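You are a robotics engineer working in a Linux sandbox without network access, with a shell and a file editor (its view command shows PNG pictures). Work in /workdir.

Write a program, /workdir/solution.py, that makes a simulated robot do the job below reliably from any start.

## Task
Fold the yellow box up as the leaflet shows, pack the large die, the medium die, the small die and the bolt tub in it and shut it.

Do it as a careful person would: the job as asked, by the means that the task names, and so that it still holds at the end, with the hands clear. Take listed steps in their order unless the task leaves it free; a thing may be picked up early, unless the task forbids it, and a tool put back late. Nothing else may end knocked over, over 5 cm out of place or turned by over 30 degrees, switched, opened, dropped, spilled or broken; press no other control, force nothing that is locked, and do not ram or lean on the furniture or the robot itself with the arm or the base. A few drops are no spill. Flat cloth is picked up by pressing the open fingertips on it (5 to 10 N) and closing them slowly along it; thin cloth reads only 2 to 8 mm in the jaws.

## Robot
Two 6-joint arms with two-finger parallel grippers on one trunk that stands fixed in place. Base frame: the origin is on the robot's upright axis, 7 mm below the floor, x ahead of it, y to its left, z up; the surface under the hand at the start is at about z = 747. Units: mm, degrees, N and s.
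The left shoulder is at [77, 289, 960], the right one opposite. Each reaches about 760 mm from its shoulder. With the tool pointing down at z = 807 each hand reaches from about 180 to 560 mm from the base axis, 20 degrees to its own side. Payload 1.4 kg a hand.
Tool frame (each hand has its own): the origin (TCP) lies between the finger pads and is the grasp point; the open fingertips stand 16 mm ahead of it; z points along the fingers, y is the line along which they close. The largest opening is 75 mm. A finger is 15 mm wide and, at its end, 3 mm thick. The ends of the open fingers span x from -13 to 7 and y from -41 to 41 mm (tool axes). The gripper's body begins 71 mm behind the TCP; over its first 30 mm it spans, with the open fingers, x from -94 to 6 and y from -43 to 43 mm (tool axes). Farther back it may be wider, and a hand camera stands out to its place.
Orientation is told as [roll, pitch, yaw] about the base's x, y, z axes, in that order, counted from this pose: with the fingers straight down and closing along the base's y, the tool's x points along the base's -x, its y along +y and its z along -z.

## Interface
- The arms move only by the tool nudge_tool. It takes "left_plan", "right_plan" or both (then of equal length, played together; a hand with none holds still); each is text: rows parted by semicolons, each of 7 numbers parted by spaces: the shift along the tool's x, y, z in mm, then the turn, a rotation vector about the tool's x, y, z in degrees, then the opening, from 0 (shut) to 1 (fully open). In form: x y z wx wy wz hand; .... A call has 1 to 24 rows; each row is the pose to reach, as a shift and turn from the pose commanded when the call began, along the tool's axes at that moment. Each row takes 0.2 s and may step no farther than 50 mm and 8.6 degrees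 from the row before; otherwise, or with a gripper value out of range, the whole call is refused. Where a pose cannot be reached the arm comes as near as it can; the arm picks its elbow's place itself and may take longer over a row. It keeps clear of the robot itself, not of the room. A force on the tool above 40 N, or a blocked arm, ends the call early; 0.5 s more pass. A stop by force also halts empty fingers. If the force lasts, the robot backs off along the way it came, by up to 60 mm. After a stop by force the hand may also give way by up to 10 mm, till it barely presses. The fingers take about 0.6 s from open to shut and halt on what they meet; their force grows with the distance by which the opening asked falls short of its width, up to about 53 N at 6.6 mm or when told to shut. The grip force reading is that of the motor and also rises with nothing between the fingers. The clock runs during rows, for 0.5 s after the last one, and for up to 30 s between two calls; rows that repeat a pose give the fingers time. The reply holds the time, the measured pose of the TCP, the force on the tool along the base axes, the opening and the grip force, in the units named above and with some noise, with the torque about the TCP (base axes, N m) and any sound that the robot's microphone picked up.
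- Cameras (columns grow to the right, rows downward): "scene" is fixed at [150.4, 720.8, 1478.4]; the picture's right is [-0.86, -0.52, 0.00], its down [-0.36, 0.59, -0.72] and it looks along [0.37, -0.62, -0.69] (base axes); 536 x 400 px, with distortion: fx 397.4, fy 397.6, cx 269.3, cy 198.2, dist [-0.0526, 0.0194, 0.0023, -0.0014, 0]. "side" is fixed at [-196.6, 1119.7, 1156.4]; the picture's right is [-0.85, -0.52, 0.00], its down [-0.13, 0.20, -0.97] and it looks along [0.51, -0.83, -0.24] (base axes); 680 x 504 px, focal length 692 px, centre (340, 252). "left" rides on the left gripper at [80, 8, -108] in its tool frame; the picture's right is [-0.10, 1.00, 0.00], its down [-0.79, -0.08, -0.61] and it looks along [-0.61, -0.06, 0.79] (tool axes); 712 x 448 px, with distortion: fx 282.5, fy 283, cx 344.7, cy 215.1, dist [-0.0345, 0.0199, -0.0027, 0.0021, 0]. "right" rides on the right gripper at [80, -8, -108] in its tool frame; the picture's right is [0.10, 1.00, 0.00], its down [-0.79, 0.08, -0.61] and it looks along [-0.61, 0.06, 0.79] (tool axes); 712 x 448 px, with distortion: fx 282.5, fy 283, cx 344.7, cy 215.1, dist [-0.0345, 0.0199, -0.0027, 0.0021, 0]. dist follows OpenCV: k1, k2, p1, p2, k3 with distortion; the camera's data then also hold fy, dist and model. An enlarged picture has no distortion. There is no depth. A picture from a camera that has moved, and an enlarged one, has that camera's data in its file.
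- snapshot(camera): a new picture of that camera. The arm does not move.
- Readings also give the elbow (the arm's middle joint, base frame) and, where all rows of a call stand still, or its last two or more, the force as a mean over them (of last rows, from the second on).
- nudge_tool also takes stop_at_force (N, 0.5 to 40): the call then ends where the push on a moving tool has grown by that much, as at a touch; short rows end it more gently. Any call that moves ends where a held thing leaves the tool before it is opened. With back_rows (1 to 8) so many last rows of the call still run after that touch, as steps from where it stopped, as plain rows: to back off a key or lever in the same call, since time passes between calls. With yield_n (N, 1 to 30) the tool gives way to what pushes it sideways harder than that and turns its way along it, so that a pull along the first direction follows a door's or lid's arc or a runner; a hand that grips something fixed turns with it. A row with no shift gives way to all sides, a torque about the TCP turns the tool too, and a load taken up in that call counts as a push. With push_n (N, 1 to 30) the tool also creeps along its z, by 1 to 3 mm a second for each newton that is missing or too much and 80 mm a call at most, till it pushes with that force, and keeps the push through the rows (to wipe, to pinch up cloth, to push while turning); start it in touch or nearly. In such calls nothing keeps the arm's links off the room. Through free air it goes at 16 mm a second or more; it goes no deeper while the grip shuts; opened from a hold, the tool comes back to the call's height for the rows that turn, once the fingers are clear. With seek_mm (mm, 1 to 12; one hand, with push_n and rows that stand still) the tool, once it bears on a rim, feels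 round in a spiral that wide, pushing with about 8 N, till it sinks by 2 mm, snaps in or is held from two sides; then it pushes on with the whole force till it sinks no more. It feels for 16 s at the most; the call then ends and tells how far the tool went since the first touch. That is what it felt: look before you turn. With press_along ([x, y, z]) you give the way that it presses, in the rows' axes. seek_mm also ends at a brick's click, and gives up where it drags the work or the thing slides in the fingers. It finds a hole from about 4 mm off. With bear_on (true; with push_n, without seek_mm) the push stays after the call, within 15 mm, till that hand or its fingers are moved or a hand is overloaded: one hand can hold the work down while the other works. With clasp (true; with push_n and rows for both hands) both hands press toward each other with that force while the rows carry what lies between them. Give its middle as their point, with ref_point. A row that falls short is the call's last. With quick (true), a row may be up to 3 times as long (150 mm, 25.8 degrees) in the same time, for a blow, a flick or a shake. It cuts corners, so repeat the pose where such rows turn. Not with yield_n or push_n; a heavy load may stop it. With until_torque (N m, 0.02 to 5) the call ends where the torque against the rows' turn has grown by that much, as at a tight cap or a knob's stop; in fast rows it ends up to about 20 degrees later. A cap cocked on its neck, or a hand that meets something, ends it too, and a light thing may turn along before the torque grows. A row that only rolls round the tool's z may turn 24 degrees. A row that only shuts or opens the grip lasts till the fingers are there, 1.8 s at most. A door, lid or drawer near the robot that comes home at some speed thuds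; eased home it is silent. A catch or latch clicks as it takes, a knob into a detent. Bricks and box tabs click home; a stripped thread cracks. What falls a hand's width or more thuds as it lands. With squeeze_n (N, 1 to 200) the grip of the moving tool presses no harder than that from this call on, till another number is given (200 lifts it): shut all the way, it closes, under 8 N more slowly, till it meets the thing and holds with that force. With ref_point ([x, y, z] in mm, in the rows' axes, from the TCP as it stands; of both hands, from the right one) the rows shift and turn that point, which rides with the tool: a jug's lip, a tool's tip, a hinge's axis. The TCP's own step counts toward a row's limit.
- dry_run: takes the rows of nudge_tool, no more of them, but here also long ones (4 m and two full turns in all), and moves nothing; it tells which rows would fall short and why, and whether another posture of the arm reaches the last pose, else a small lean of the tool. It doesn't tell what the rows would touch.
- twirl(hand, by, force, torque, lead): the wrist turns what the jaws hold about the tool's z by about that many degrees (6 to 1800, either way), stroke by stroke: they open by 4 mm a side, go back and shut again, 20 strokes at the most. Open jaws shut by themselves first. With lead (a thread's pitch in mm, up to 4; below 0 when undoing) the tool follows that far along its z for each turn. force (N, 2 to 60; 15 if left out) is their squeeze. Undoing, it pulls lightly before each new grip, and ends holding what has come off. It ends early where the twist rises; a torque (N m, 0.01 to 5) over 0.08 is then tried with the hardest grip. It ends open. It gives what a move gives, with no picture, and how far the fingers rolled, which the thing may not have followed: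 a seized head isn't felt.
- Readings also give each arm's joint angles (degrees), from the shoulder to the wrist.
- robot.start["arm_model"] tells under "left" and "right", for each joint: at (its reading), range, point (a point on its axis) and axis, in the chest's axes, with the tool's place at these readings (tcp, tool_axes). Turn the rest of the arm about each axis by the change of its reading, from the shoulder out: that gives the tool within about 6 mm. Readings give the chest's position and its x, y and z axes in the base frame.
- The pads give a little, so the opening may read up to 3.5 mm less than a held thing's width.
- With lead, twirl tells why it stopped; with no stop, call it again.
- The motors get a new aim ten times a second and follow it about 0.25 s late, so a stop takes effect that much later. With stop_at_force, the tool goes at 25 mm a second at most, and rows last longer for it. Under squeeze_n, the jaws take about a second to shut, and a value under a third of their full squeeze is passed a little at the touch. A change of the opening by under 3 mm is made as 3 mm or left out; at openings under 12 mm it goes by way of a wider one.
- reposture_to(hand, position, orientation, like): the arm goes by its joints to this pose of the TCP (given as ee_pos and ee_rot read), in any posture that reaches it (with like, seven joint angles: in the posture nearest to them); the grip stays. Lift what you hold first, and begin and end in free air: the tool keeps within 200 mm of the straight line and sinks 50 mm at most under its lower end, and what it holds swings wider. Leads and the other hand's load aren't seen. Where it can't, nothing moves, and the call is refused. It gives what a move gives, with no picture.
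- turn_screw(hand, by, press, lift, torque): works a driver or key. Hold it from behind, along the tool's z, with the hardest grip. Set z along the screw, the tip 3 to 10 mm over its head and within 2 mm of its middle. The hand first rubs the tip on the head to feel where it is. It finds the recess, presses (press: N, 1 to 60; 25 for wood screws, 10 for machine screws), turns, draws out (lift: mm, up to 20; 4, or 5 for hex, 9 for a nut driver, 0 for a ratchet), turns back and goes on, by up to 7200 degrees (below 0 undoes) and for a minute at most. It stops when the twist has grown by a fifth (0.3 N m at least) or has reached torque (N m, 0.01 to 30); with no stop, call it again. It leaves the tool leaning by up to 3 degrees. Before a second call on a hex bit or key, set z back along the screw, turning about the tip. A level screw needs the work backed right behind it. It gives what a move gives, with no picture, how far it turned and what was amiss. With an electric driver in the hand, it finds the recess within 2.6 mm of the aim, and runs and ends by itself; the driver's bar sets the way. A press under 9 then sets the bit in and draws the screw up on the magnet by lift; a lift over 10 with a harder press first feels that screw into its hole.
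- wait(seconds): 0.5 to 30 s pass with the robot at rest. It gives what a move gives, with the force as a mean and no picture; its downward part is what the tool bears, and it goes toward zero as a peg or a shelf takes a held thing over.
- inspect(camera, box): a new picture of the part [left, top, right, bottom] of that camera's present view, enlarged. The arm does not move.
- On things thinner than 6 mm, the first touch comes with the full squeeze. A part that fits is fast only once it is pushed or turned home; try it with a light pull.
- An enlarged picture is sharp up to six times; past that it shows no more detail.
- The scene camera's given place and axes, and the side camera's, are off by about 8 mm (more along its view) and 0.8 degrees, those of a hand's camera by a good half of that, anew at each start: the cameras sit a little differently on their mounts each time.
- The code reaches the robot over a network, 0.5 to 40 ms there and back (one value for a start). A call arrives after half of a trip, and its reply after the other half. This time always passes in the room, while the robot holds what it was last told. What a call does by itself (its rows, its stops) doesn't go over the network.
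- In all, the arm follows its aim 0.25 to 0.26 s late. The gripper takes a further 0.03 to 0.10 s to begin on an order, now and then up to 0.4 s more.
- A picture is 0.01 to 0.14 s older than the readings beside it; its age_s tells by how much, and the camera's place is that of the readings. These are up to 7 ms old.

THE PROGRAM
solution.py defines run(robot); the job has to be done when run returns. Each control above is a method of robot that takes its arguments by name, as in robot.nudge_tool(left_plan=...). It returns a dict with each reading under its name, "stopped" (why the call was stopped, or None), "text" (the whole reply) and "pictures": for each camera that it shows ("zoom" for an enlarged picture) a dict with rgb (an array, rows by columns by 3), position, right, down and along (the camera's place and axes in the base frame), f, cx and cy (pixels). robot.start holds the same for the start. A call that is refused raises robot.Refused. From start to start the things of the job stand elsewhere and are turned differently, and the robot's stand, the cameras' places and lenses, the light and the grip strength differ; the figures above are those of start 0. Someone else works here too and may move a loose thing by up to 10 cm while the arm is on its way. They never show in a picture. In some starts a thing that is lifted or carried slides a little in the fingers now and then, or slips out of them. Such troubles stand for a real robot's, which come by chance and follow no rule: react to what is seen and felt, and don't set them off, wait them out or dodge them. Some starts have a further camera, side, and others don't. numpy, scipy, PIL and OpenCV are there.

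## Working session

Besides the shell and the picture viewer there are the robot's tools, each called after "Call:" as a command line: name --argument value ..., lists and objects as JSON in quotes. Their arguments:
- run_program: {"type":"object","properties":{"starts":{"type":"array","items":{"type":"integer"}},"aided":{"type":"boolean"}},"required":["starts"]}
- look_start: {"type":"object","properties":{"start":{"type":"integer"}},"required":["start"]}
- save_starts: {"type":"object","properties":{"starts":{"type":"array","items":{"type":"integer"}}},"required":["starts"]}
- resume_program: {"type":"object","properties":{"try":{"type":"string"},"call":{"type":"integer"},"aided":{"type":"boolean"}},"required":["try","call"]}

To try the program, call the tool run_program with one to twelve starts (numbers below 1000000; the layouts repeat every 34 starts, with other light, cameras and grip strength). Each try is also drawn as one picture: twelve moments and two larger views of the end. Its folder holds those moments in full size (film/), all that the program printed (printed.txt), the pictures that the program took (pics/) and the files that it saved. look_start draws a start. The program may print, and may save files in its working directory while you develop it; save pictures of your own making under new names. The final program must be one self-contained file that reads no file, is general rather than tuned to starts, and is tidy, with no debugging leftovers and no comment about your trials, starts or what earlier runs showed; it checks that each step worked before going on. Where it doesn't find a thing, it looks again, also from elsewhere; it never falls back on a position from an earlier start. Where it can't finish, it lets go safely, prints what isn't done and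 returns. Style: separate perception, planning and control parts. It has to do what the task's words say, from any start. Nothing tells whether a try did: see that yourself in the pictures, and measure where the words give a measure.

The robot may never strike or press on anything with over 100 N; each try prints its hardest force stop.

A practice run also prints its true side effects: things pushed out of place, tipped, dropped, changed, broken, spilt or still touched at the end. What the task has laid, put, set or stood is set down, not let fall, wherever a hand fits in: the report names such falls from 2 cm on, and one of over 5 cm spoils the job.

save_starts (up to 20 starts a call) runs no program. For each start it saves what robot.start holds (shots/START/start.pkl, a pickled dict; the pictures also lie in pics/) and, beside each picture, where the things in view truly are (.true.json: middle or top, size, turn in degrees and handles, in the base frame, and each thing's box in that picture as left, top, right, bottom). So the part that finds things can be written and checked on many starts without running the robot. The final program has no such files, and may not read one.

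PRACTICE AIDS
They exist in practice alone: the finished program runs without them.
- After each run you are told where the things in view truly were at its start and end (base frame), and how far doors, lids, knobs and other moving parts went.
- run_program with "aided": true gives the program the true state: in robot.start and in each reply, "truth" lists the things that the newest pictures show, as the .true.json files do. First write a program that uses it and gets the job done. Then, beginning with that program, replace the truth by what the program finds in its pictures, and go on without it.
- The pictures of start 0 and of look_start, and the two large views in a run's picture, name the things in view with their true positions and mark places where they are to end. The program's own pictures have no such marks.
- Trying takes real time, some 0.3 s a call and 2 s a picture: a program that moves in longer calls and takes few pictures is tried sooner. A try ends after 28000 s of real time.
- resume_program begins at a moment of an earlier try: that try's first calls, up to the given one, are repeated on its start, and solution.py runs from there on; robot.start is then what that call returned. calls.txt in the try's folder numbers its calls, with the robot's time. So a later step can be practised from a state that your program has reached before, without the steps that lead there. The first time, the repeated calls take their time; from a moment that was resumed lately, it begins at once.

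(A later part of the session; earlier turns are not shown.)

```bash
cd /workdir; cat src/kin.py src/cam.py src/blank.py src/ctl.py
```

```text
import numpy as np
from scipy.spatial.transform import Rotation

TOOL_DOWN = np.diag([-1.0, 1.0, -1.0])
JOINTS = [0, 1, 3, 4, 5, 6]


def rot(axis, degrees):
    """Rotation matrix about an axis ('x', 'y', 'z' or a vector)."""
    a = np.eye(3)["xyz".index(axis)] if isinstance(axis, str) else np.asarray(axis, float) / np.linalg.norm(axis)
    k = np.array([[0, -a[2], a[1]], [a[2], 0, -a[0]], [-a[1], a[0], 0]])
    t = np.radians(degrees)
    return np.eye(3) + np.sin(t) * k + (1 - np.cos(t)) * k @ k


def rotvec(R):
    return Rotation.from_matrix(R).as_rotvec()


def from_rotvec(v):
    return Rotation.from_rotvec(v).as_matrix()


def pose(R=np.eye(3), p=(0, 0, 0)):
    T = np.eye(4)
    T[:3, :3], T[:3, 3] = R, p
    return T


def inv(T):
    return pose(T[:3, :3].T, -T[:3, :3].T @ T[:3, 3])


def apply(T, points):
    return np.asarray(points, float) @ T[:3, :3].T + T[:3, 3]


def blend(A, B, s):
    R = A[:3, :3] @ from_rotvec(s * rotvec(A[:3, :3].T @ B[:3, :3]))
    return pose(R, (1 - s) * A[:3, 3] + s * B[:3, 3])


def gap(A, B):
    """Distance (mm) and angle (degrees) between two poses."""
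    return np.linalg.norm(A[:3, 3] - B[:3, 3]), np.degrees(np.linalg.norm(rotvec(A[:3, :3].T @ B[:3, :3])))


def read_pose(reply, hand):
    R = Rotation.from_euler("xyz", reply[hand + "_ee_rot"], degrees=True).as_matrix() @ TOOL_DOWN
    return pose(R, reply[hand + "_ee_pos"])


class Chain:
    """Kinematics of one arm in the base frame; angles in degrees."""

    def __init__(self, start, hand):
        m = start["arm_model"][hand]
        chest = pose(np.array(start["chest axes"], float).T, start["chest position"])
        self.home = np.array(m["at"], float)[JOINTS]
        self.low, self.high = np.array(m["range"], float)[JOINTS].T
        self.points = apply(chest, np.array(m["point"])[JOINTS])
        axes = np.array(m["axis"], float)[JOINTS] @ chest[:3, :3].T
        self.axes = axes / np.linalg.norm(axes, axis=1)[:, None]
        self.tool = chest @ pose(Rotation.from_matrix(np.array(m["tool_axes"]).T).as_matrix(), m["tcp"])
        self.cross = np.array([[[0, -a[2], a[1]], [a[2], 0, -a[0]], [-a[1], a[0], 0]] for a in self.axes])
        self.cross2 = self.cross @ self.cross

    def frames(self, q):
        t = np.radians(np.asarray(q) - self.home)[:, None, None]
        R = np.eye(3) + np.sin(t) * self.cross + (1 - np.cos(t)) * self.cross2
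        steps = np.tile(np.eye(4), (6, 1, 1))
        steps[:, :3, :3] = R
        steps[:, :3, 3] = self.points - np.einsum("nij,nj->ni", R, self.points)
        for i in range(1, 6):
            steps[i] = steps[i - 1] @ steps[i]
        return steps

    def fk(self, q):
        return self.frames(q)[-1] @ self.tool

    def fk_jacobian(self, q):
        """Tool pose, and its change (mm, radians) per radian of each joint."""
        F = self.frames(q)
        T = F[-1] @ self.tool
        w = np.einsum("nij,nj->ni", F[:, :3, :3], self.axes)
        p = np.einsum("nij,nj->ni", F[:, :3, :3], self.points) + F[:, :3, 3]
        return T, np.vstack([np.cross(w, T[:3, 3] - p).T, w.T])

    def ik(self, T, q, margin=0.0):
        """Joint angles for a tool pose, and how far (mm) they fall short of it."""
        q = np.array(q, float)
        weight = np.array([1, 1, 1, 200, 200, 200.0])
        for _ in range(25):
            A, J = self.fk_jacobian(q)
            e = np.r_[T[:3, 3] - A[:3, 3], rotvec(T[:3, :3] @ A[:3, :3].T)] * weight
            if np.linalg.norm(e) < 0.02:
                break
            J = J * weight[:, None]
            step = np.degrees(np.linalg.solve(J.T @ J + 30 * np.eye(6), J.T @ e))
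            q = np.clip(q + step * min(1, 25 / np.abs(step).max()), self.low + margin, self.high - margin)
        return q, np.linalg.norm(e)
import cv2


class View:
    """One picture with its lens and the camera's pose (x right, y down, z along)."""

    def __init__(self, picture):
        self.rgb = np.ascontiguousarray(picture["rgb"])
        self.height, self.width = self.rgb.shape[:2]
        self.f = np.array([picture["f"], picture.get("fy", picture["f"])], float)
        self.centre = np.array([picture["cx"], picture["cy"]], float) - 0.5
        self.dist = np.array(picture.get("dist", np.zeros(5)), float)
        axes = np.array([picture["right"], picture["down"], picture["along"]], float).T
        self.pose = pose(Rotation.from_matrix(axes).as_matrix(), picture["position"])

    def distort(self, xy):
        k1, k2, p1, p2, k3 = self.dist
        x, y = xy[..., 0], xy[..., 1]
        r2 = np.minimum(x * x + y * y, 4.0)
        k = 1 + r2 * (k1 + r2 * (k2 + r2 * k3))
        return np.stack([x * k + 2 * p1 * x * y + p2 * (r2 + 2 * x * x),
                         y * k + p1 * (r2 + 2 * y * y) + 2 * p2 * x * y], -1)

    def project(self, points, at=None):
        """Pixels of base-frame points; far outside the picture for those behind the camera."""
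        p = apply(inv(self.pose if at is None else at), points)
        z = p[..., 2:]
        return np.where(z > 5, self.distort(p[..., :2] / np.maximum(z, 5)) * self.f + self.centre, -1e4)

    def rays(self, pixels):
        seen = (np.asarray(pixels, float) - self.centre) / self.f
        xy = seen.copy()
        for _ in range(12):
            xy += seen - self.distort(xy)
        d = np.concatenate([xy, np.ones_like(xy[..., :1])], -1) @ self.pose[:3, :3].T
        return d / np.linalg.norm(d, axis=-1, keepdims=True)

    def on_level(self, pixels, z):
        d = self.rays(pixels)
        return self.pose[:3, 3] + d * ((z - self.pose[2, 3]) / np.minimum(d[..., 2:], -1e-3))

    def inside(self, pixels, margin=0):
        return ((pixels >= margin) & (pixels <= np.array([self.width, self.height]) - 1 - margin)).all(-1)


def sample(image, pixels):
    """Bilinear values of an image at an array of pixels."""
    p = np.asarray(pixels, np.float32).reshape(-1, 2)
    pad = -len(p) % 1000
    p = np.concatenate([p, np.zeros((pad, 2), np.float32)]).reshape(-1, 1000, 2)
    out = cv2.remap(image, p, None, cv2.INTER_LINEAR, borderMode=cv2.BORDER_REPLICATE)
    out = out.reshape((-1,) + image.shape[2:])
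    return out[:len(out) - pad].reshape(np.shape(pixels)[:-1] + image.shape[2:])
CARD = 3.0


def mirrored(half):
    return half + [(-x, y) for x, y in reversed(half)]


def blank_panels():
    """name -> (parent, point on the crease, axis that folds it up, outline), all in the flat blank."""
    panels = {
        "floor": (None, (0, 0), (1, 0), mirrored([(86.5, -71.5), (86.5, 71.5)])),
        "front": ("floor", (0, -71.5), (-1, 0), mirrored([(88, -119.6), (88, -71.5)])),
        "top": ("front", (0, -119.6), (-1, 0), mirrored([(84, -126.4), (84, -119.6)])),
        "inner": ("top", (0, -126.4), (-1, 0), mirrored([(29.5, -172.7), (32, -175.6), (62.5, -175.6), (65, -172.7),
                                                          (81.1, -172.7), (84, -126.4)])),
        "back": ("floor", (0, 71.5), (1, 0), mirrored([(86.5, 71.5), (86.5, 119.6)])),
        "lid": ("back", (0, 119.6), (1, 0), mirrored([(82.8, 119.6), (82.8, 252.7)])),
        "flap": ("lid", (0, 252.7), (1, 0), mirrored([(77.7, 252.7), (65.6, 292.7)])),
    }
    one_side = {
        "side": ("floor", (86.5, 0), (0, -1), [(86.5, -68.1), (134.7, -68.1), (134.7, 68.1), (86.5, 68.1)]),
        "front_ear": ("side", (0, -68.1), (-1, 0), [(89.5, -128.3), (122.8, -128.3), (132.8, -108.2), (132.8, -68.1),
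                                                    (89.5, -68.1)]),
        "back_ear": ("side", (0, 68.1), (1, 0), [(89.5, 68.1), (132.8, 68.1), (132.8, 103.9), (122.7, 123.9),
                                                 (89.5, 123.9)]),
        "wing": ("lid", (82, 0), (0, -1), [(82, 125.5), (90.1, 127.7), (99.2, 133.8), (110.2, 147.3), (122.1, 169.7),
                                           (122.1, 230.8), (82, 246.4)]),
    }
    for label, s in (("near_", -1), ("far_", 1)):
        for name, (parent, (x, y), (ax, ay), outline) in one_side.items():
            panels[label + name] = (label + parent if parent == "side" else parent, (s * x, y), (ax, s * ay),
                                    [(s * a, b) for a, b in outline][::s])
    return panels


PANELS = blank_panels()
SLOTS = [[(a, -67.3), (a, -62.8), (b, -62.8), (b, -67.3)] for a, b in ((29, 66), (-66, -29))]


def panel_poses(folds):
    """For each panel, what carries its points from the flat blank to where they are at these fold angles."""
    poses = {}
    for name, (parent, point, axis, _) in PANELS.items():
        R, p = rot([*axis, 0], folds.get(name, 0.0)), np.array([*point, CARD / 2])
        poses[name] = (poses[parent] if parent else np.eye(4)) @ pose(R, p - R @ p)
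    return poses


def cut_edges(step=3.0):
    """Points along the cut edges of the flat blank: their panel, place and outward normal."""
    outlines = {name: np.array(panel[3], np.float32) for name, panel in PANELS.items()}
    names, points, normals = [], [], []
    for name, outline in list(outlines.items()) + [("floor", np.array(s, np.float32)) for s in SLOTS]:
        for a, b in zip(outline, np.roll(outline, -1, 0)):
            length = np.linalg.norm(b - a)
            d = (b - a) / length
            n = np.array([d[1], -d[0]])
            for t in np.arange(2, length - 1.9, step) if length > 7 else []:
                p = a + d * t
                beyond = tuple(float(v) for v in p + 0.7 * n)
                if all(cv2.pointPolygonTest(o, beyond, False) < 0 for o in outlines.values()):
                    names.append(name), points.append([*p, CARD]), normals.append([*n, 0])
    return np.array(names), np.array(points), np.array(normals)


EDGE_PANEL, EDGE_POINT, EDGE_NORMAL = cut_edges()
import re

FRICTION_LAG = np.array([0.42, 1.45, 0.9, 1.35, 0.95, 1.05])
STIFFNESS = np.array([75.0, 75.0, 75.0, 13.0, 13.0, 10.0])
TIP = np.array([0.0, 0.0, 16.0])
JAWS = 75.0


class Unreachable(Exception):
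    pass


class Step:
    """A waypoint: tool pose, jaw width (None keeps it), and the force (N) and torque (N m) that the fingertips exert."""

    def __init__(self, T, width=None, force=(0, 0, 0), torque=(0, 0, 0), speed=None):
        self.T, self.width, self.load, self.speed = T, width, np.r_[force, torque].astype(float), speed


class Arm:
    """One arm: its calibration, where it is, and where it has been told to be."""

    def __init__(self, start, hand):
        self.hand = hand
        self.chain = Chain(start, hand)
        self.chain.low[2] = 21.0
        self.offset = np.zeros(6)
        self.base, self.flange = np.eye(4), np.eye(4)
        self.mount = self.stated_mount = inv(read_pose(start, hand)) @ View(start["pictures"][hand]).pose
        self.lag, self.bias, self.lead = FRICTION_LAG.copy(), np.zeros(6), np.zeros(6)
        self.grip, self.load = 1.0, np.zeros(6)
        self.read(start)
        self.q_aim, self.q_cmd = self.q.copy(), None

    def read(self, reply):
        self.q, _ = self.chain.ik(read_pose(reply, self.hand), np.array(reply[self.hand + "_joint angles"])[JOINTS], -5)
        self.opening = reply[self.hand + "_opening"]

    def pose_at(self, q):
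        return self.base @ self.chain.fk(q + self.offset) @ self.flange

    @property
    def pose(self):
        return self.pose_at(self.q)

    @property
    def aim(self):
        return self.pose_at(self.q_aim)

    def solve(self, T, q=None, margin=2.5):
        """Motor angles for a true tool pose, and by how much they miss it."""
        q = self.q_aim if q is None else q
        low, high = self.chain.low + margin, self.chain.high - margin
        angles, _ = self.chain.ik(inv(self.base) @ T @ inv(self.flange), q + self.offset, -5)
        angles = np.clip(angles - self.offset, low, high)
        distance, angle = gap(self.pose_at(angles), T)
        return angles, distance + 3 * angle

    def give(self, q, load):
        """How far (degrees) the soft joints give way under a load at the fingertips."""
        T, J = self.chain.fk_jacobian(q)
        torque = load[3:] + np.cross(T[:3, :3] @ TIP / 1000, load[:3])
        return np.degrees((J[:3].T @ load[:3] / 1000 + J[3:].T @ torque) / STIFFNESS)

    def command(self, q, load):
        """The motor command that, friction and load allowed for, takes the arm on to q."""
        self.lead = np.clip(self.lead + (q - self.q_aim) / 0.15, -1, 1)
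        self.q_aim, self.load = q, load
        q = q + self.bias + self.lag * self.lead + self.give(q, load)
        return np.clip(q, self.chain.low + 0.3, self.chain.high - 0.3)


class Rig:
    """Both arms, moved together along paths of true tool poses."""

    def __init__(self, robot):
        self.robot = robot
        self.left, self.right = self.arms = Arm(robot.start, "left"), Arm(robot.start, "right")
        self.sounds = []

    def take(self, reply):
        for arm in self.arms:
            arm.read(reply)
        self.reply = reply
        return reply

    def anchor(self, arm, q=None):
        """Commands an absolute pose, so that the command is known exactly."""
        q = arm.q if q is None else q
        T = arm.chain.fk(q)
        angles = Rotation.from_matrix(T[:3, :3] @ TOOL_DOWN).as_euler("xyz", degrees=True)
        self.take(self.robot.reposture_to(hand=arm.hand, position=[float(v) for v in T[:3, 3]],
                                          orientation=[float(v) for v in angles]))
        arm.q_cmd, arm.q_aim, arm.lead, arm.anchored = q.copy(), arm.q.copy(), np.zeros(6), True

    def send(self, rows, **options):
        """Plays rows of (motor command, opening) for each arm. The jaws' slip alarm is passed over."""
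        rows = {arm: list(steps) for arm, steps in rows.items()}
        while any(rows.values()):
            origins = {arm: arm.chain.fk(arm.q_cmd) for arm in rows}
            plans, played = {arm: [] for arm in rows}, []
            previous = {arm: arm.q_cmd for arm in rows}
            for k in range(len(next(iter(rows.values())))):
                gaps = [gap(arm.chain.fk(previous[arm]), arm.chain.fk(steps[k][0])) for arm, steps in rows.items()]
                parts = int(max(max(d / 45, a / 8) for d, a in gaps)) + 1
                if len(played) + parts > 24:
                    break
                played += [k] * parts
                for arm, steps in rows.items():
                    for i in range(1, parts + 1):
                        D = inv(origins[arm]) @ arm.chain.fk(previous[arm] + (steps[k][0] - previous[arm]) * i / parts)
                        numbers = [*D[:3, 3], *np.degrees(rotvec(D[:3, :3])), steps[k][1]]
                        plans[arm].append(" ".join("%.3f" % v for v in numbers))
                    previous[arm] = steps[k][0]
            reply = self.take(self.robot.nudge_tool(**{arm.hand + "_plan": ";".join(p) for arm, p in plans.items()}, **options))
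            short = [k + ": " + str(v) for k, v in reply.items() if "out of reach" in k]
            stopped = reply["stopped"] or ""
            row = re.search(r"row (\d+)", stopped)
            last = played[min(int(row.group(1)), len(played)) - 1] if row else played[-1]
            for arm, steps in rows.items():
                arm.q_cmd, arm.grip = steps[last]
                if stopped or short:
                    arm.q_cmd, arm.anchored = arm.q.copy(), False
            if short or (stopped and "left the tool" not in stopped):
                for arm in rows:
                    arm.q_aim, arm.load = arm.q.copy(), np.zeros(6)
                raise Unreachable(stopped + str(short))
            rows = {arm: steps[last + (not stopped):] for arm, steps in rows.items()}
        return True

    def go(self, paths, speed=100.0, **options):
        """Moves each arm through its waypoints; the arms reach waypoints of the same number together."""
        paths = {arm: [s if isinstance(s, Step) else Step(s) for s in (path if isinstance(path, list) else [path])]
                 for arm, path in paths.items()}
        targets = {arm: [] for arm in paths}
        last = {arm: (arm.aim, arm.q_aim, arm.grip, arm.load) for arm in paths}
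        for k in range(max(map(len, paths.values()))):
            goals = {arm: path[min(k, len(path) - 1)] for arm, path in paths.items()}
            gaps = [(*gap(last[arm][0], goal.T), np.linalg.norm((goal.load - last[arm][3])[:3])) for arm, goal in goals.items()]
            pace = min(goal.speed or speed for goal in goals.values())
            count = int(np.ceil(max(max(d / min(0.2 * pace, 32), a / min(0.06 * pace, 6.5), f / 4, 0.1) for d, a, f in gaps)))
            for arm, goal in goals.items():
                T, q, grip, load = last[arm]
                new_grip = grip if goal.width is None else float(np.clip(goal.width / JAWS, 0, 1))
                for s in np.arange(1, count + 1) / count:
                    q, miss = arm.solve(blend(T, goal.T, s), q)
                    if miss > 6:
                        raise Unreachable(f"{arm.hand} hand misses {goal.T[:3, 3].round()} by {miss:.0f} at {q.round()}")
                    targets[arm].append((q, grip + s * (new_grip - grip), load + s * (goal.load - load)))
                last[arm] = (goal.T, q, new_grip, goal.load)
        return self.play(targets, **options)

    def play(self, targets, **options):
        return self.send({arm: [(arm.command(q, load), grip) for q, grip, load in steps] for arm, steps in targets.items()}, **options)

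    def settle(self, *arms, tolerance=1.2, rounds=4):
        """Corrects what friction has left between the arms' aims and their readings."""
        for _ in range(rounds):
            rows = {}
            for arm in arms:
                distance, angle = gap(arm.pose @ pose(p=TIP), arm.aim @ pose(p=TIP))
                if distance > tolerance or angle > 0.8 * tolerance:
                    error = arm.q_aim - arm.q
                    lead = np.where(np.abs(error) > [0.08, 0.1, 0.12, 0.2, 0.2, 0.4], np.sign(error), 0)
                    pull = (arm.q_cmd - arm.q) * lead
                    step = 0.75 * error * np.abs(lead) + lead * np.maximum(0.72 * arm.lag - pull, 0)
                    arm.lead = np.where(lead == 0, arm.lead, lead)
                    rows[arm] = [(np.clip(arm.q_cmd + step, arm.chain.low + 0.3, arm.chain.high - 0.3), arm.grip)] * 2
            if not rows:
                return
            self.send(rows)

    def set_grip(self, grips, **options):
        self.send({arm: [(arm.q_cmd, grip)] for arm, grip in grips.items()}, **options)

    def look(self, arm):
        """The hand camera's view, with the camera where the calibration puts it."""
        view = View(self.robot.snapshot(camera=arm.hand)["pictures"][arm.hand])
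        arm.q, _ = arm.chain.ik(view.pose @ inv(arm.stated_mount), arm.q, -5)
        view.pose = arm.pose @ arm.mount
        return view
```

```bash
cd /workdir; cat src/percept.py src/shape.py src/calib.py
```

```text
def yellow_mask(rgb):
    hsv = cv2.cvtColor(cv2.GaussianBlur(rgb, (3, 3), 0), cv2.COLOR_RGB2HSV)
    return (hsv[..., 0] >= 13) & (hsv[..., 0] <= 34) & (hsv[..., 1] > 135) & (hsv[..., 2] > 125)


def yellowness(rgb):
    a = rgb.astype(np.float32)
    return np.minimum(a[..., 0], 1.25 * a[..., 1]) - a[..., 2]


def level_pose(x, y, z, yaw):
    return pose(rot("z", yaw), (x, y, z))


def yaw_of(T):
    return np.degrees(np.arctan2(T[1, 0], T[0, 0]))


def nudged(x):
    """Pose of a small turn (degrees) and shift (mm)."""
    return pose(from_rotvec(np.radians(x[:3])), x[3:6])


def search_blank(view, z, yaws=np.arange(-180, 180, 3.0), cell=4.0):
    """Coarse pose of the flat blank on the level z, and the share of it that shows yellow."""
    xs, ys = np.arange(-100, 1100, cell), np.arange(-550, 850, cell)
    grid = np.stack([*np.meshgrid(xs, ys), np.full((len(ys), len(xs)), z)], -1)
    pixels = view.project(grid)
    seen = sample(yellow_mask(view.rgb).astype(np.float32), pixels) * view.inside(pixels)
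    seen = seen.astype(np.float32)
    radius = int(330 / cell)
    best = (-1e9, None)
    for yaw in yaws:
        shape = np.zeros((2 * radius + 1,) * 2, np.uint8)
        for panel in PANELS.values():
            corners = np.array(panel[3]) @ rot("z", yaw)[:2, :2].T / cell + radius
            cv2.fillPoly(shape, [np.round(corners * 16).astype(np.int32)], 1, shift=4)
        halo = cv2.dilate(shape, np.ones((9, 9), np.uint8))
        kernel = (2.0 * shape - halo).astype(np.float32) / shape.sum()
        score = cv2.filter2D(seen, -1, kernel, borderType=cv2.BORDER_CONSTANT)
        row, col = np.unravel_index(score.argmax(), score.shape)
        if score[row, col] > best[0]:
            best = (score[row, col], level_pose(xs[col], ys[row], z, yaw))
    return best[1], best[0]


def match_outline(view, image, camera, points, normals, reach):
    """For points on a rim, the nearest pixels where yellow ends, the rim's normal in the picture, and which were found."""
    u = view.project(points, camera)
    along = view.project(points + 0.5 * np.cross([0, 0, 1], normals), camera) - u
    across = np.c_[along[:, 1], -along[:, 0]] / (np.linalg.norm(along, axis=1)[:, None] + 1e-9)
    across *= np.sign((across * (view.project(points + 0.5 * normals, camera) - u)).sum(1))[:, None]
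    steps = np.arange(-reach - 2, reach + 2.01, 0.5)
    profile = sample(image, u[:, None] + across[:, None] * steps[None, :, None])
    drop = profile[:, :-4] - profile[:, 4:]
    k, rows = drop[:, 1:-1].argmax(1) + 1, np.arange(len(u))
    a, b, c = drop[rows, k - 1], drop[rows, k], drop[rows, k + 1]
    offset = steps[2:-2][k] + 0.5 * np.clip(0.5 * (a - c) / np.minimum(a - 2 * b + c, -1e-6), -1, 1)
    found = u + across * offset[:, None]
    strong = b > 0.18 * np.percentile(image, 97)
    return found, across, view.inside(found, 4) & strong & (k > 1) & (k < drop.shape[1] - 2)


def solve_robust(residual, x, scale, prior, rounds=4):
    """Gauss-Newton with Cauchy weights; prior is the weight that draws each unknown to zero."""
    x = np.array(x, float)
    for _ in range(rounds):
        r = residual(x)
        J = np.array([(residual(x + 0.02 * e) - r) / 0.02 for e in np.eye(len(x))]).T
        w = 1 / (1 + (r / scale) ** 2)
        H = (J.T * w) @ J + np.diag(prior ** 2)
        x -= np.linalg.solve(H, (J.T * w) @ r + prior ** 2 * x)
    return x, H


def fit_camera_to_blank(view, camera, reaches=(30, 20, 12, 6, 3, 2), hidden=None, use=None):
    """Refines the camera's pose in the box frame on the flat blank's outline. Gives pose, inlier count, information."""
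    image = yellowness(view.rgb)
    use = np.ones(len(EDGE_POINT), bool) if use is None else use
    points, normals = EDGE_POINT[use], EDGE_NORMAL[use]
    for reach in reaches:
        found, across, ok = match_outline(view, image, camera, points, normals, reach)
        if hidden is not None:
            ok &= sample(hidden, found) < 0.5
        if ok.sum() < 20:
            return camera, 0, np.zeros((6, 6))

        def residual(x):
            return ((view.project(points[ok], camera @ nudged(x)) - found[ok]) * across[ok]).sum(1)
        x, H = solve_robust(residual, np.zeros(6), reach / 6, np.array([2, 2, 2, 0.4, 0.4, 0.4]) * reach / 30)
        inliers = int((np.abs(residual(x)) < 0.6).sum())
        camera = camera @ nudged(x)
    return camera, inliers, H


def find_fingertips(view):
    """Pixels of the two open fingertips in a hand camera's enlarged picture, or None."""
    value = cv2.GaussianBlur(view.rgb.max(2).astype(np.float32), (0, 0), 0.8)
    low, high = np.percentile(value, [4, 80])
    if high < 1.8 * low + 15:
        return None
    _, labels = cv2.connectedComponents((value < 0.55 * low + 0.45 * high).astype(np.uint8))
    tips = []
    for column in (0.1, 0.92):
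        label = labels[-3, int(column * view.width)]
        if label == 0:
            return None
        rows, cols = np.nonzero(labels == label)
        top = rows <= rows.min() + 3
        tips.append((cols[top].mean(), rows.min() - 0.5))
    return np.array(tips)
def hand_balls(opening, hand):
    """The gripper as balls (x, y, z, radius) in the tool frame."""
    w = opening / 2
    fingers = [(x, s * (w + t), z, 7) for s in (-1, 1) for x, t, z in
               ((0, 2, 10), (-2, 3, -5), (-14, 3, -5), (-2, 6, -25), (-35, 6, -25), (-2, 10, -45), (-40, 10, -45), (-80, 10, -50))]
    body = [(x, y, -72, 13) for x in (-83, -58, -32, -6) for y in (-28, 0, 28)]
    motor = [(-43, 0, z, 28) for z in (-100, -125, -150, -175)]
    camera = [(80, 8 if hand == "left" else -8, -120, 17)] + [(x, 0, -125, 8) for x in (0, 25, 50)]
    return np.array(fingers + body + motor + camera, float)


def arm_balls(arm, q, opening):
    """The gripper, wrist and forearm as balls in the base frame, by the motor angles."""
    chain = arm.chain
    F = chain.frames(q)
    elbow, wrist, swivel = (apply(F[i], chain.points[i]) for i in (2, 3, 4))
    hand = hand_balls(opening, arm.hand)
    hand[:, :3] = apply(F[-1] @ chain.tool, hand[:, :3])
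    links = [[*swivel, 47], [*(swivel + wrist) / 2, 44], [*wrist, 55]]
    links += [[*(wrist + (elbow - wrist) * s), 45] for s in np.linspace(0.15, 1, 7)]
    return np.vstack([hand, links])


def clearance(a, b):
    return (np.linalg.norm(a[:, None, :3] - b[None, :, :3], axis=2) - a[:, None, 3] - b[None, :, 3]).min()
FINGERTIP_MARKS = np.array([[5.3, -38.7, 15.5], [5.3, 38.7, 15.5]])


def calibrate_mount(rig, arm):
    """Finds where the hand camera sits, from where it sees the open fingertips."""
    view = View(rig.robot.inspect(camera=arm.hand, box=[230, 140, 460, 285])["pictures"]["zoom"])
    tips = find_fingertips(view)
    if tips is None:
        return False
    marks = FINGERTIP_MARKS + np.outer([-1, 1], [0, (arm.opening - 75) / 2, 0])

    def residual(x):
        return (view.project(marks, pose(p=x) @ arm.mount) - tips).ravel()
    shift, _ = solve_robust(residual, np.zeros(3), 50.0, np.full(3, 0.1))
    print(arm.hand, "mount", shift.round(1), residual(shift).round(1))
    if np.abs(residual(shift)).max() > 5 or np.linalg.norm(shift) > 14:
        return False
    arm.mount = pose(p=shift) @ arm.mount
    return True


def calibrate_arms(sightings, box):
    """Fits the arms' joint offsets and the box's pose to sightings (arm, motor angles, camera in the box frame)."""
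    arms = list(dict.fromkeys(s[0] for s in sightings))
    spread = np.r_[[50, 50, 50, 10], np.tile([0.8, 1, 1, 2.5, 2.5, 2.5, 3, 3, 3, 0.4, 0.4, 0.4, 1.5, 1.5, 1.5], len(arms))]

    def unpack(x):
        B = level_pose(*(box[:3, 3] + x[:3]), yaw_of(box) + x[3])
        return B, {arm: (v[:6], pose(p=v[6:9]), nudged(v[9:])) for arm, v in zip(arms, x[4:].reshape(len(arms), -1))}

    def residual(x):
        B, models = unpack(x)
        out = []
        for arm, q, camera in sightings:
            offset, base, flange = models[arm]
            D = inv(B @ camera @ inv(arm.mount)) @ base @ arm.chain.fk(q + offset) @ flange
            out.append(np.r_[D[:3, 3] / 1.5, np.degrees(rotvec(D[:3, :3])) / 0.35])
        return np.concatenate(out)
    x, _ = solve_robust(residual, np.zeros(len(spread)), 100.0, 1 / spread, 2)
    x, _ = solve_robust(residual, x, 2.0, 1 / spread, 3)
    B, models = unpack(x)
    for arm in arms:
        arm.offset, arm.base, arm.flange = models[arm]
    return B, residual(x).reshape(-1, 6)
```

```bash
cd /workdir/tmp; for f in f1.py e7.py e3.py dev.py state.py build.py lib.py logv.py logh.py last.sh; do echo "#### $f"; cat $f; done
```

```text
#### f1.py
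def hinge_frame(B,name,along=0,folds={}):
    parent,pt,ax,_=PANELS[name]
    P=B@panel_poses(folds)[parent]
    h=np.array([*ax,0.]); up=np.array([0,0,1.]); out=np.cross(up,h)
    p=np.array([*pt,1.5])+np.abs(h)*along
    return P@pose(np.array([out,-h,up]).T,p)   # x out, z up, folding turns about -y
def hand_at(H,p,lean,flip,tip=(0,0,16),beta=0):
    """tip: (x, outward, z) in hand"""
    c=np.array([np.cos(np.radians(lean)),0,np.sin(np.radians(lean))]); z=rot(c,beta)@np.array([c[2],0,-c[0]]); y=flip*c
    R=np.array([np.cross(y,z),y,z]).T
    return H@pose(R,np.array([p[0],0,p[1]])-R@np.array([tip[0],tip[1]*flip,tip[2]]))
def un(phi):
    c,s=np.cos(np.radians(phi)),np.sin(np.radians(phi)); return np.array([c,s]),np.array([-s,c])
def two_point(H,L,phi,lean,s,flip,press=3,extra=0):
    u,n=un(phi); E=L*u-1.5*n; r=np.radians(phi-lean)
    w=min(75,(3+s*np.cos(r))/np.sin(r)+extra)
    return Step(hand_at(H,E,lean,flip,(0,w/2,16-s)),w if w>4 else 0,force=(0,0,-press))
def face(H,d,phi,flip,width=None,press=3,beta=0):
    u,n=un(phi); return Step(hand_at(H,d*u,phi-90,flip,beta=beta),width,force=(0,0,-press))
def rep(R,rig,B,H,tag,pic=True,**k):
    a=k.pop('arm',rig.left); T=inv(H)@a.pose; A=inv(H)@a.aim
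    print(tag,'tip',apply(T,TIP),'dev',apply(T,TIP)-apply(A,TIP),'op',a.opening,'ff',rig.reply[a.hand+'_finger_force'],'F',H[:3,:3].T@np.array(rig.reply[a.hand+'_wrist_force']),end=' ')
    return shot(R,B,'',at=k.get('at',(-70,0,30)),size=k.get('size',100))
NAMES={'left side':'near_side','right side':'far_side','left front ear':'near_front_ear','left back ear':'near_back_ear','right front ear':'far_front_ear','right back ear':'far_back_ear','front wall':'front','wall top':'top','inner wall':'inner','back wall':'back','lid':'lid','left lid wing':'near_wing','right lid wing':'far_wing','lid flap':'flap'}
SHORT={'near_side':'ns','far_side':'fs','near_front_ear':'nfe','near_back_ear':'nbe','far_front_ear':'ffe','far_back_ear':'fbe','near_wing':'nw','far_wing':'fw'}
class X: pass
def see(tag=None,cam='scene',zoom=None):
    r=X.R.snapshot(camera=cam) if zoom is None else X.R.inspect(camera=cam,box=zoom)
    T={t['name'].replace('yellow box ',''):t for t in r.get('truth',[])}
    if 'yellow box' in T: KEEP['B']=KEEP['M']@true_box(T)
    F=KEEP['F']=dict(KEEP.get('F',{}))
    for n,t in T.items():
        if 'now' in t: F[NAMES.get(n,n)]=t['now']
    B=KEEP['B']; X.T=T
    if tag is not None: print(tag,'#%d'%X.R.ncalls(),'box %.0f %.0f yaw %.1f'%(B[0,3],B[1,3],yaw_of(B)),'tilt',T.get('yellow box',{}).get('tilt'),' '.join('%s=%.0f'%(SHORT.get(n,n),v) for n,v in F.items() if abs(v)>1.5))
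    return B,F
def pic(tag,at=(0,0,30),size=150,cam='side'):
    v=View(dict(X.R.start['pictures'][cam],rgb=np.zeros((4,4,3),np.uint8)))
    p=apply(KEEP['B'],at); u=v.project(p); w=size*v.f[0]/np.linalg.norm(p-v.pose[:3,3])
    return see(tag,cam,[int(u[0]-w),int(u[1]-w*.75),int(u[0]+w),int(u[1]+w*.75)])
def st(a,H=None):
    H=KEEP['B'] if H is None else H
    T=inv(H)@a.pose; A=inv(H)@a.aim; r=X.rig.reply
    return '%s tip %s dev %s op %.1f ff %.0f F %s'%(a.hand[0],apply(T,TIP),apply(T,TIP)-apply(A,TIP),a.opening,r[a.hand+'_finger_force'],H[:3,:3].T@np.array(r[a.hand+'_wrist_force']))
def begin(robot):
    X.R=Rec(robot); X.rig,k=load_state(X.R,BLOB); return X.rig,X.rig.left,X.rig.right
def up(a,h=60): return pose(p=(0,0,h))@a.aim
def best_flip(a,fn):
    c=[]
    for f in(1,-1):
        T=fn(f); q=a.q_aim.copy()
        for _ in range(3): q,m=a.solve(T,q)
        c.append((m+abs(q[5])/100,f))
    return min(c)[1]

def lean_of(a,H):
    T=inv(H)@a.pose; return np.degrees(np.arctan2(T[0,2],-T[2,2]))
def pinch_lift(a,name,L,along,f,inner=14,roll=21,press=20,squeeze=10):
    rig=X.rig; B,F=KEEP['B'],KEEP['F']; H=hinge_frame(B,name,along,F); phi=F.get(name,0)
    w=min(75,L+inner+8); lean=-np.degrees(3/w)-0.6
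    P=lambda z,lean,w,force=0,width=None:Step(hand_at(H,(-inner,z),lean,f,(0,-w/2,16)),width,force=(0,0,-force))
    if apply(inv(H)@a.aim,TIP)[2]>45 or abs(apply(inv(H)@a.aim,TIP)[1])>20: rig.go({a:[up(a,30),P(50,lean,w,0,w)]},150)
    rig.go({a:P(8+L*np.sin(np.radians(phi)),lean,w,0,w)},80,squeeze_n=200); rig.settle(a,tolerance=2)
    rig.go({a:[P(1.5,lean,w),P(1.5,lean,w,press)]},25)
    def level(need):
        nonlocal lean
        for _ in range(3):
            drop=-a.opening*np.sin(np.radians(lean_of(a,H)))
            if drop>need or phi>5: break
            lean-=1+np.degrees((need-drop)/w); rig.go({a:P(1.5,lean,w,press)},60)
        return drop
    d0=level(2.5)
    rig.go({a:[P(1.5,lean,w-k,press,0) for k in np.linspace(1,6,9)]},60,squeeze_n=squeeze)
    w=a.opening; d1=level(2.0)
    print(' ',name,'drop %.1f %.1f lean %.1f'%(d0,d1,lean),st(a,H))
    if w>25: rig.go({a:[P(1.5,roll,w,press)]},110); see('  rolled op %.0f'%a.opening)
    rig.go({a:P(1.5,roll/2,w,press/3)},80); rig.go({a:[P(1.5,roll/2,w+k,0,w+k) for k in (5,10,15)]+[P(25,0,w+15)]},80,squeeze_n=200); see('  lifted')

def two_point(H,L,phi,lean,s,flip,press=3,extra=0,beta=0,rise=0,speed=None):
    u,n=un(phi); E=L*u-1.5*n; r=np.radians(phi-lean)
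    w=min(75-extra,(3+s*np.cos(r))/np.sin(r)); s-=6*abs(np.sin(np.radians(beta)))
    return Step(pose(p=rise*H[:3,2])@hand_at(H,E-s*un(lean+90)[0]-w/2*un(lean)[0],lean,flip,beta=beta),w+extra if w+extra>3.5 else 0,force=(0,0,-press),speed=speed)
class Hold:
    def __init__(s,a,H,L,f,beta,phi):
        T=inv(H)@a.pose; p=apply(T,TIP); s.a,s.L,s.f,s.beta,s.phi=a,L,f,beta,phi
        s.d=p[2]/np.sin(np.radians(phi)); s.H=H@pose(p=(p[0]-s.d*np.cos(np.radians(phi)),p[1],0))
        s.s=L-s.d+6*abs(np.sin(np.radians(beta)))
    def at(s,phi,press=3,rise=0):
        q=face(s.H,s.d,phi,s.f,press=press,beta=s.beta); q.T=pose(p=(0,0,rise))@q.T; return q
    def turn(s,phi,speed=100,press=3):
        X.rig.go({s.a:[s.at(p,press) for p in np.linspace(s.phi,phi,int(abs(phi-s.phi)/12)+2)[1:]]},speed,squeeze_n=200); s.phi=phi
    def carry(s,H):
        A=s.at(s.phi,0,8); s.H=H
        X.rig.go({s.a:[A,s.at(s.phi,0,8)]},70,squeeze_n=200); X.rig.settle(s.a,tolerance=3); q=s.at(s.phi,1); q.speed=30; X.rig.go({s.a:q})
    def let_go(s,rest):
        lean=s.phi-90; rest=min(rest,s.phi-1)
        P=lambda p,**k:two_point(s.H,s.L,p,lean,s.s,s.f,beta=s.beta,press=0,**k)
        X.rig.go({s.a:[P(p,rise=(s.phi-p)/8,extra=10) for p in np.linspace(s.phi,rest,4)[1:]]+[P(rest,extra=20,rise=(s.phi-rest)/8),P(rest,extra=20,rise=s.s+12)]},80); see('  let go')
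def grip_panel(a,name,L,along,f,s,lean=0,beta=0):
    rig=X.rig; B,F=KEEP['B'],KEEP['F']; H=hinge_frame(B,name,along,F); phi=F[name]
    s=min(s,(L*np.sin(np.radians(phi))-2.5)/np.cos(np.radians(lean)))
    P=lambda p,**k:two_point(H,L,p,lean,s,f,beta=beta,**k)
    rig.go({a:P(phi,extra=16,press=0,rise=s+8)},120,squeeze_n=200); rig.settle(a,tolerance=2)
    rig.go({a:[P(phi,extra=14,press=0,rise=6),P(phi,extra=14,press=1,speed=20)]},50)
    path=[P(phi,extra=9),P(phi,extra=4),P(phi)]+[P(p) for p in phi+(90+lean-phi)*np.linspace(0,1,int((90+lean-phi)/4)+2)[1:]**1.4]+[P(90+lean)]*2
    widths=[q.width for q in path]
    for q,w in zip(path[3:],widths[2:]): q.width=w
    rig.go({a:path},60,squeeze_n=28)
    h=Hold(a,H,L,f,beta,90+lean); see('  gripped s=%.0f/%.0f '%(s,h.s)+st(a,H)); return h
def raise_panel(a,name,L,along,f,inner=14,need=13):
    for k in range(5):
        phi=KEEP['F'].get(name,0)
        if L*np.sin(np.radians(phi))>need: return
        pinch_lift(a,name,L,along,f,inner,roll=26 if phi<4 else 30)
    raise RuntimeError('no lift')
#### e7.py
exec_f1
def run(robot):
    rig,L,Rr=begin(robot)
    try:
        B,F=see('start')
        rig.go({Rr:tip_pose(B,(-100,-380,170),np.eye(3))},200)
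        f=-1; LS=48.2
        raise_panel(L,'near_side',LS,0,f)
        h=grip_panel(L,'near_side',LS,0,f,14)
        h.carry(hinge_frame(level_pose(385,95,B[2,3],5),'near_side')); see('carried')
        h.let_go(46)
        h=grip_panel(L,'near_side',LS,10,f,24,lean=-25,beta=45)
        h.turn(140); see('over'); h.turn(80); h.let_go(78)
        f=1
        raise_panel(L,'far_side',LS,10,f)
        h=grip_panel(L,'far_side',LS,10,f,14); h.let_go(46)
        h=grip_panel(L,'far_side',LS,10,f,22)
        h.turn(140); see('over'); h.turn(90); h.let_go(78)
        rig.go({L:tip_pose(KEEP['B'],(-20,0,130),rot('z',-60))},120); see('end','left')
    finally: X.R.save()
#### e3.py
def run(robot):
    R=Rec(robot)
    try:
        rig=Rig(R); L,Rr=rig.arms
        v=View(robot.start['pictures']['scene']); B,sc=search_blank(v,741)
        B=B@pose(p=(0,0,-3))
        for a in rig.arms: rig.anchor(a)
        S=[]
        def sight(a):
            v=rig.look(a); cam,n,H=fit_camera_to_blank(v,inv(B)@v.pose)
            if n>150: S.append((a,a.q.copy(),cam))
        for a,views in ((L,[(-40,0,90,0,10,0),(-60,30,70,-40,0,15),(20,20,80,-70,0,0),(30,-20,70,-70,-15,-15),(-60,-40,70,30,0,-15),(-50,0,130,0,-20,0)]),
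                        (Rr,[(-60,-30,70,40,0,15),(-40,-40,70,0,-5,5),(0,-60,70,70,-10,0),(30,-60,70,70,-15,-15),(-60,-60,70,-10,0,15),(-50,-40,130,0,-20,0)])):
            for k,(x,y,z,yaw,p,r) in enumerate(views):
                try: rig.go({a:tip_pose(B,(x,y,z),rot('z',yaw)@rot('y',p)@rot('x',r))},160)
                except Unreachable as e: print(e); continue
                if k==0: calibrate_mount(rig,a)
                sight(a)
                B,res=calibrate_arms(S,B)
            rig.go({a:tip_pose(B,(-30,220 if a is L else -200,150),np.eye(3))},160)
        print(len(res),np.abs(res*[1.5,1.5,1.5,.35,.35,.35]).max(0)); print(B[:3,3],yaw_of(B),L.offset,Rr.offset)
        T=tr(R)
        dump_state(rig,B=B,M=B@inv(true_box(T)))
    finally: R.save()
#### dev.py
import pickle
np.set_printoptions(precision=1,suppress=True,linewidth=200)
class Rec:
    def __init__(s,robot): s.r=robot; s.n0=0; s.start=robot.start; s.Refused=robot.Refused; s.log=[('start',{},s.strip(robot.start))]
    def strip(s,r):
        d={k:v for k,v in r.items() if k not in('pictures','text')}
        d['pictures']={c:{k:v for k,v in p.items() if k!='rgb'} for c,p in r.get('pictures',{}).items()}
        return d
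    def __getattr__(s,n):
        f=getattr(s.r,n)
        def g(**k):
            s.log.append((n,k,{})); r=f(**k); s.log[-1]=(n,k,s.strip(r))
            for key in r:
                if key not in KNOWN and n not in('snapshot','inspect') and not key.startswith(('left_','right_')) and 'joints allow' not in key: print('  [%d]'%s.ncalls(),key,r[key])
            return r
        return g
    def ncalls(s): return s.n0+sum(1 for l in s.log if l[0] not in('note','start'))
    def note(s,**k): s.log.append(('note',k,None))
    def save(s): pickle.dump(s.log,open('log.pkl','wb')); pickle.dump(STATES,open('states.pkl','wb'))
KNOWN={'stopped','text','t','chest position','chest axes','truth','pictures'}
#### state.py
import base64,zlib
def dump_state(rig,**k):
    pickle.dump(([dict(a.__dict__,chain=None) for a in rig.arms],k),open('state_%d.pkl'%rig.robot.ncalls(),'wb')); print('STATE at call',rig.robot.ncalls())
import copy
STATES={}; KEEP={}
_send=Rig.send
def _send2(self,*a,**k):
    r=_send(self,*a,**k)
    if hasattr(self.robot,'ncalls'): STATES[self.robot.ncalls()]=copy.deepcopy(([dict(a.__dict__,chain=None) for a in self.arms],dict(KEEP)))
    return r
Rig.send=_send2
def load_state(R,blob):
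    st0,(arms,k),n=pickle.loads(zlib.decompress(base64.b64decode(blob)))
    now=R.start; R.start=st0; R.n0=n
    for h in('left','right','scene'): st0['pictures'][h]['rgb']=np.zeros((4,4,3),np.uint8)
    rig=Rig(R)
    for a,d in zip(rig.arms,arms): d.pop('chain'); d.pop('lag'); a.__dict__.update(d)
    KEEP.update(k)
    return rig,k
def tip_pose(B,p,R,tip=TIP):
    Rw=B[:3,:3]@R@TOOL_DOWN
    return pose(Rw,apply(B,p)-Rw@np.asarray(tip,float))
def tr(R,tag='',cam='scene',zoom=None):
    r=R.snapshot(camera=cam) if zoom is None else R.inspect(camera=cam,box=zoom)
    T={t['name'].replace('yellow box ',''):t for t in r.get('truth',[])}
    b=T.get('yellow box',{})
    print(tag,'#%d'%R.ncalls(),b.get('centre'),b.get('yaw'),b.get('tilt'),{''.join(w[0] for w in n.split()):t['now'] for n,t in T.items() if 'now' in t and abs(t['now'])>0.5})
    return T
def shot(R,B,tag,cam='side',at=(0,0,30),size=200):
    v=View(R.start['pictures'][cam]) if 'rgb' in R.start['pictures'][cam] else View(dict(R.start['pictures'][cam],rgb=np.zeros((4,4,3),np.uint8)))
    p=apply(B,at); u=v.project(p); w=size*v.f[0]/np.linalg.norm(p-v.pose[:3,3])
    return tr(R,tag,cam,[int(u[0]-w),int(u[1]-w*.75),int(u[0]+w),int(u[1]+w*.75)])
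def where(rig,B,tag=''):
    print(tag,*['%s tip %s dev %s op %.0f'%(a.hand[0],apply(inv(B)@a.pose,TIP).round(1),(apply(inv(B)@a.pose,TIP)-apply(inv(B)@a.aim,TIP)).round(1),a.opening) for a in rig.arms])
HINGE={'left side':(-86.5,0),'right side':(86.5,0),'front wall':(0,-71.5),'back wall':(0,71.5)}
def true_box(T):
    b=T['yellow box']; c=np.array(b['centre'],float); yaw=b['yaw']
    a=[(np.array(HINGE[n]),np.array(T[n]['pivot'][:2])-c[:2]) for n in HINGE if n in T]
    if len(a)>1:
        A=np.array([x[0] for x in a]); P=np.array([x[1] for x in a]); A=np.vstack([A,[0,0]]); P=np.vstack([P,[0,0]])
        Am,Pm=A.mean(0),P.mean(0); H=(A-Am).T@(P-Pm); y2=np.degrees(np.arctan2(H[0,1]-H[1,0],H[0,0]+H[1,1]))
        yaw=np.clip(y2,yaw-.5,yaw+.5) if abs(y2-yaw)<5 else yaw
        c[:2]+=Pm-rot('z',yaw)[:2,:2]@Am
    return level_pose(c[0],c[1],c[2]-1.5,yaw)
#### build.py
"""build.py exp.py [run call]: concatenates src + dev + experiment, embedding a saved state."""
import sys,pickle,base64,zlib,glob,os
os.chdir('/workdir')
parts=open('src/ORDER').read().split()
s=''.join(open(f'src/{p}.py').read()+'\n\n' for p in parts)+open('tmp/dev.py').read()+open('tmp/state.py').read()
if len(sys.argv)>2:
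    d=glob.glob(f'runs/{sys.argv[2]}_*')[0]; n=int(sys.argv[3]); seed=d.split('start')[-1].split('_')[0]
    st=[pickle.load(open(f,'rb'))[0][2] for f in sorted(glob.glob(f'runs/*_start{seed}/log.pkl')+glob.glob(f'runs/*_start{seed}_*/log.pkl'))]
    st=[x for x in st if x.get('t')==0][0]
    if os.path.exists(f'{d}/state_{n}.pkl'): S=pickle.load(open(f'{d}/state_{n}.pkl','rb'))
    else:
        A=pickle.load(open(f'{d}/states.pkl','rb')); S=A[max(k for k in A if k<=n)]
    s+='BLOB=%r\n'%base64.b64encode(zlib.compress(pickle.dumps((st,S,n))))
import re
e=re.sub(r"^exec_(\w+)$",lambda m:open("tmp/"+m.group(1)+".py").read(),open("tmp/"+sys.argv[1]).read(),flags=re.M)
open("solution.py","w").write(s+e)
compile(open('solution.py').read(),'s','exec')
#### lib.py
import json,pickle,glob,os,sys
from PIL import Image
for _f in open('/workdir/src/ORDER').read().split():
    if os.path.exists(f'/workdir/src/{_f}.py'): exec(open(f'/workdir/src/{_f}.py').read())
sys.path.insert(0,'/workdir/tmp')
from truth import truth,start
from mont import mont
np.set_printoptions(precision=1,suppress=True,linewidth=200)
def loadpic(f):
    d=json.load(open(f[:-4]+'.json')); d['rgb']=np.array(Image.open(f).convert('RGB')); return d
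def loadview(f): return View(loadpic(f))
def save(a,f='/workdir/tmp/m.png'): Image.fromarray(a).save(f)
exec(open('/workdir/tmp/state.py').read())
class Fake:
    def __init__(s,st): s.start=st
def offline(run,n):
    d=glob.glob(f'/workdir/runs/{run}_*')[0]; seed=int(d.split('start')[-1].split('_')[0])
    rig=Rig(Fake(start(seed%34))); arms,k=pickle.load(open(f'{d}/state_{n}.pkl','rb'))
    for a,dd in zip(rig.arms,arms): dd.pop('chain'); a.__dict__.update(dd)
    return rig,k
def clr(rig,TL,TR,ol=75,orr=0):
    ql,ml=rig.left.solve(TL); qr,mr=rig.right.solve(TR)
    return round(clearance(arm_balls(rig.left,ql,ol),arm_balls(rig.right,qr,orr))),round(ml),round(mr)
def offline(run,n):
    d=glob.glob(f'/workdir/runs/{run}_*')[0]; seed=int(d.split('start')[-1].split('_')[0])
    rig=Rig(Fake(start(seed%34)))
    if os.path.exists(f'{d}/state_{n}.pkl'): arms,k=pickle.load(open(f'{d}/state_{n}.pkl','rb'))
    else:
        A=pickle.load(open(f'{d}/states.pkl','rb')); arms,k=A[max(j for j in A if j<=n)]
    for a,dd in zip(rig.arms,arms): dd.pop('chain'); a.__dict__.update(dd)
    return rig,k
exec(open('/workdir/tmp/f1.py').read())
#### logv.py
from lib import *
run=sys.argv[1]; d=glob.glob(f'/workdir/runs/{run}_*')[0]
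S=pickle.load(open(d+'/states.pkl','rb')); log=[l for l in pickle.load(open(d+'/log.pkl','rb')) if l[0] not in('note','start')]
seed=int(d.split('start')[-1].split('_')[0]); rig=Rig(Fake(start(seed%34)))
n0=min(S)-1-[l[0] for l in log].index('nudge_tool')
lo,hi=(int(sys.argv[2]),int(sys.argv[3])) if len(sys.argv)>3 else (0,9999)
for n in sorted(S):
    if not lo<=n<=hi: continue
    arms,k=S[n]; B=k['B']; r=log[n-n0-1][2]; s='%d'%n
    for a,dd in zip(rig.arms,arms):
        dd=dict(dd); dd.pop('chain'); a.__dict__.update(dd)
        p=apply(inv(B)@a.pose,TIP)
        s+=' | %s %s dev %s F %s op %.0f'%(a.hand[0],p,p-apply(inv(B)@a.aim,TIP),B[:3,:3].T@np.array(r[a.hand+'_wrist_force']),a.opening)
    print(s)
#### logh.py
"""logh.py run hinge along lo hi [arm]: both fingertips in the hinge frame for each call"""
from lib import *
run,name,along,lo,hi=sys.argv[1],sys.argv[2],*map(float,sys.argv[3:6]); hand=int(sys.argv[6]) if len(sys.argv)>6 else 0
d=glob.glob(f'/workdir/runs/{run}_*')[0]
S=pickle.load(open(d+'/states.pkl','rb')); log=[l for l in pickle.load(open(d+'/log.pkl','rb')) if l[0] not in('note','start')]
seed=int(d.split('start')[-1].split('_')[0]); rig=Rig(Fake(start(seed%34)))
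n0=min(S)-1-[l[0] for l in log].index('nudge_tool')
for n in sorted(S):
    if not lo<=n<=hi: continue
    arms,k=S[n]; H=hinge_frame(k['B'],name,along); r=log[n-n0-1][2]; a=rig.arms[hand]; dd=dict(arms[hand]); dd.pop('chain'); a.__dict__.update(dd)
    T=inv(H)@a.pose; A=inv(H)@a.aim; f=np.sign(T[0,1])
    lean=lambda T:np.degrees(np.arctan2(T[0,2],-T[2,2]))
    print(n,'t%.1f'%r['t'],'in',apply(T,(-3,-f*a.opening/2,16))[::2],'out',apply(T,(-3,f*a.opening/2,16))[::2],'lean %.1f aim %.1f pitch %.1f'%(lean(T),lean(A),np.degrees(T[1,2])),'op %.1f ff %.0f'%(a.opening,r[a.hand+'_finger_force']),H[:3,:3].T@np.array(r[a.hand+'_wrist_force']))
#### last.sh
#!/bin/bash
# montage of the zoom pictures of the newest run: last.sh cols width [sed range]
cd /workdir/runs/$(ls /workdir/runs | sort -n | tail -1)
python3 /workdir/tmp/mont.py $1 $2 $(ls pics/*zoom.png | sed -n "${3:-1,\$}p")
```

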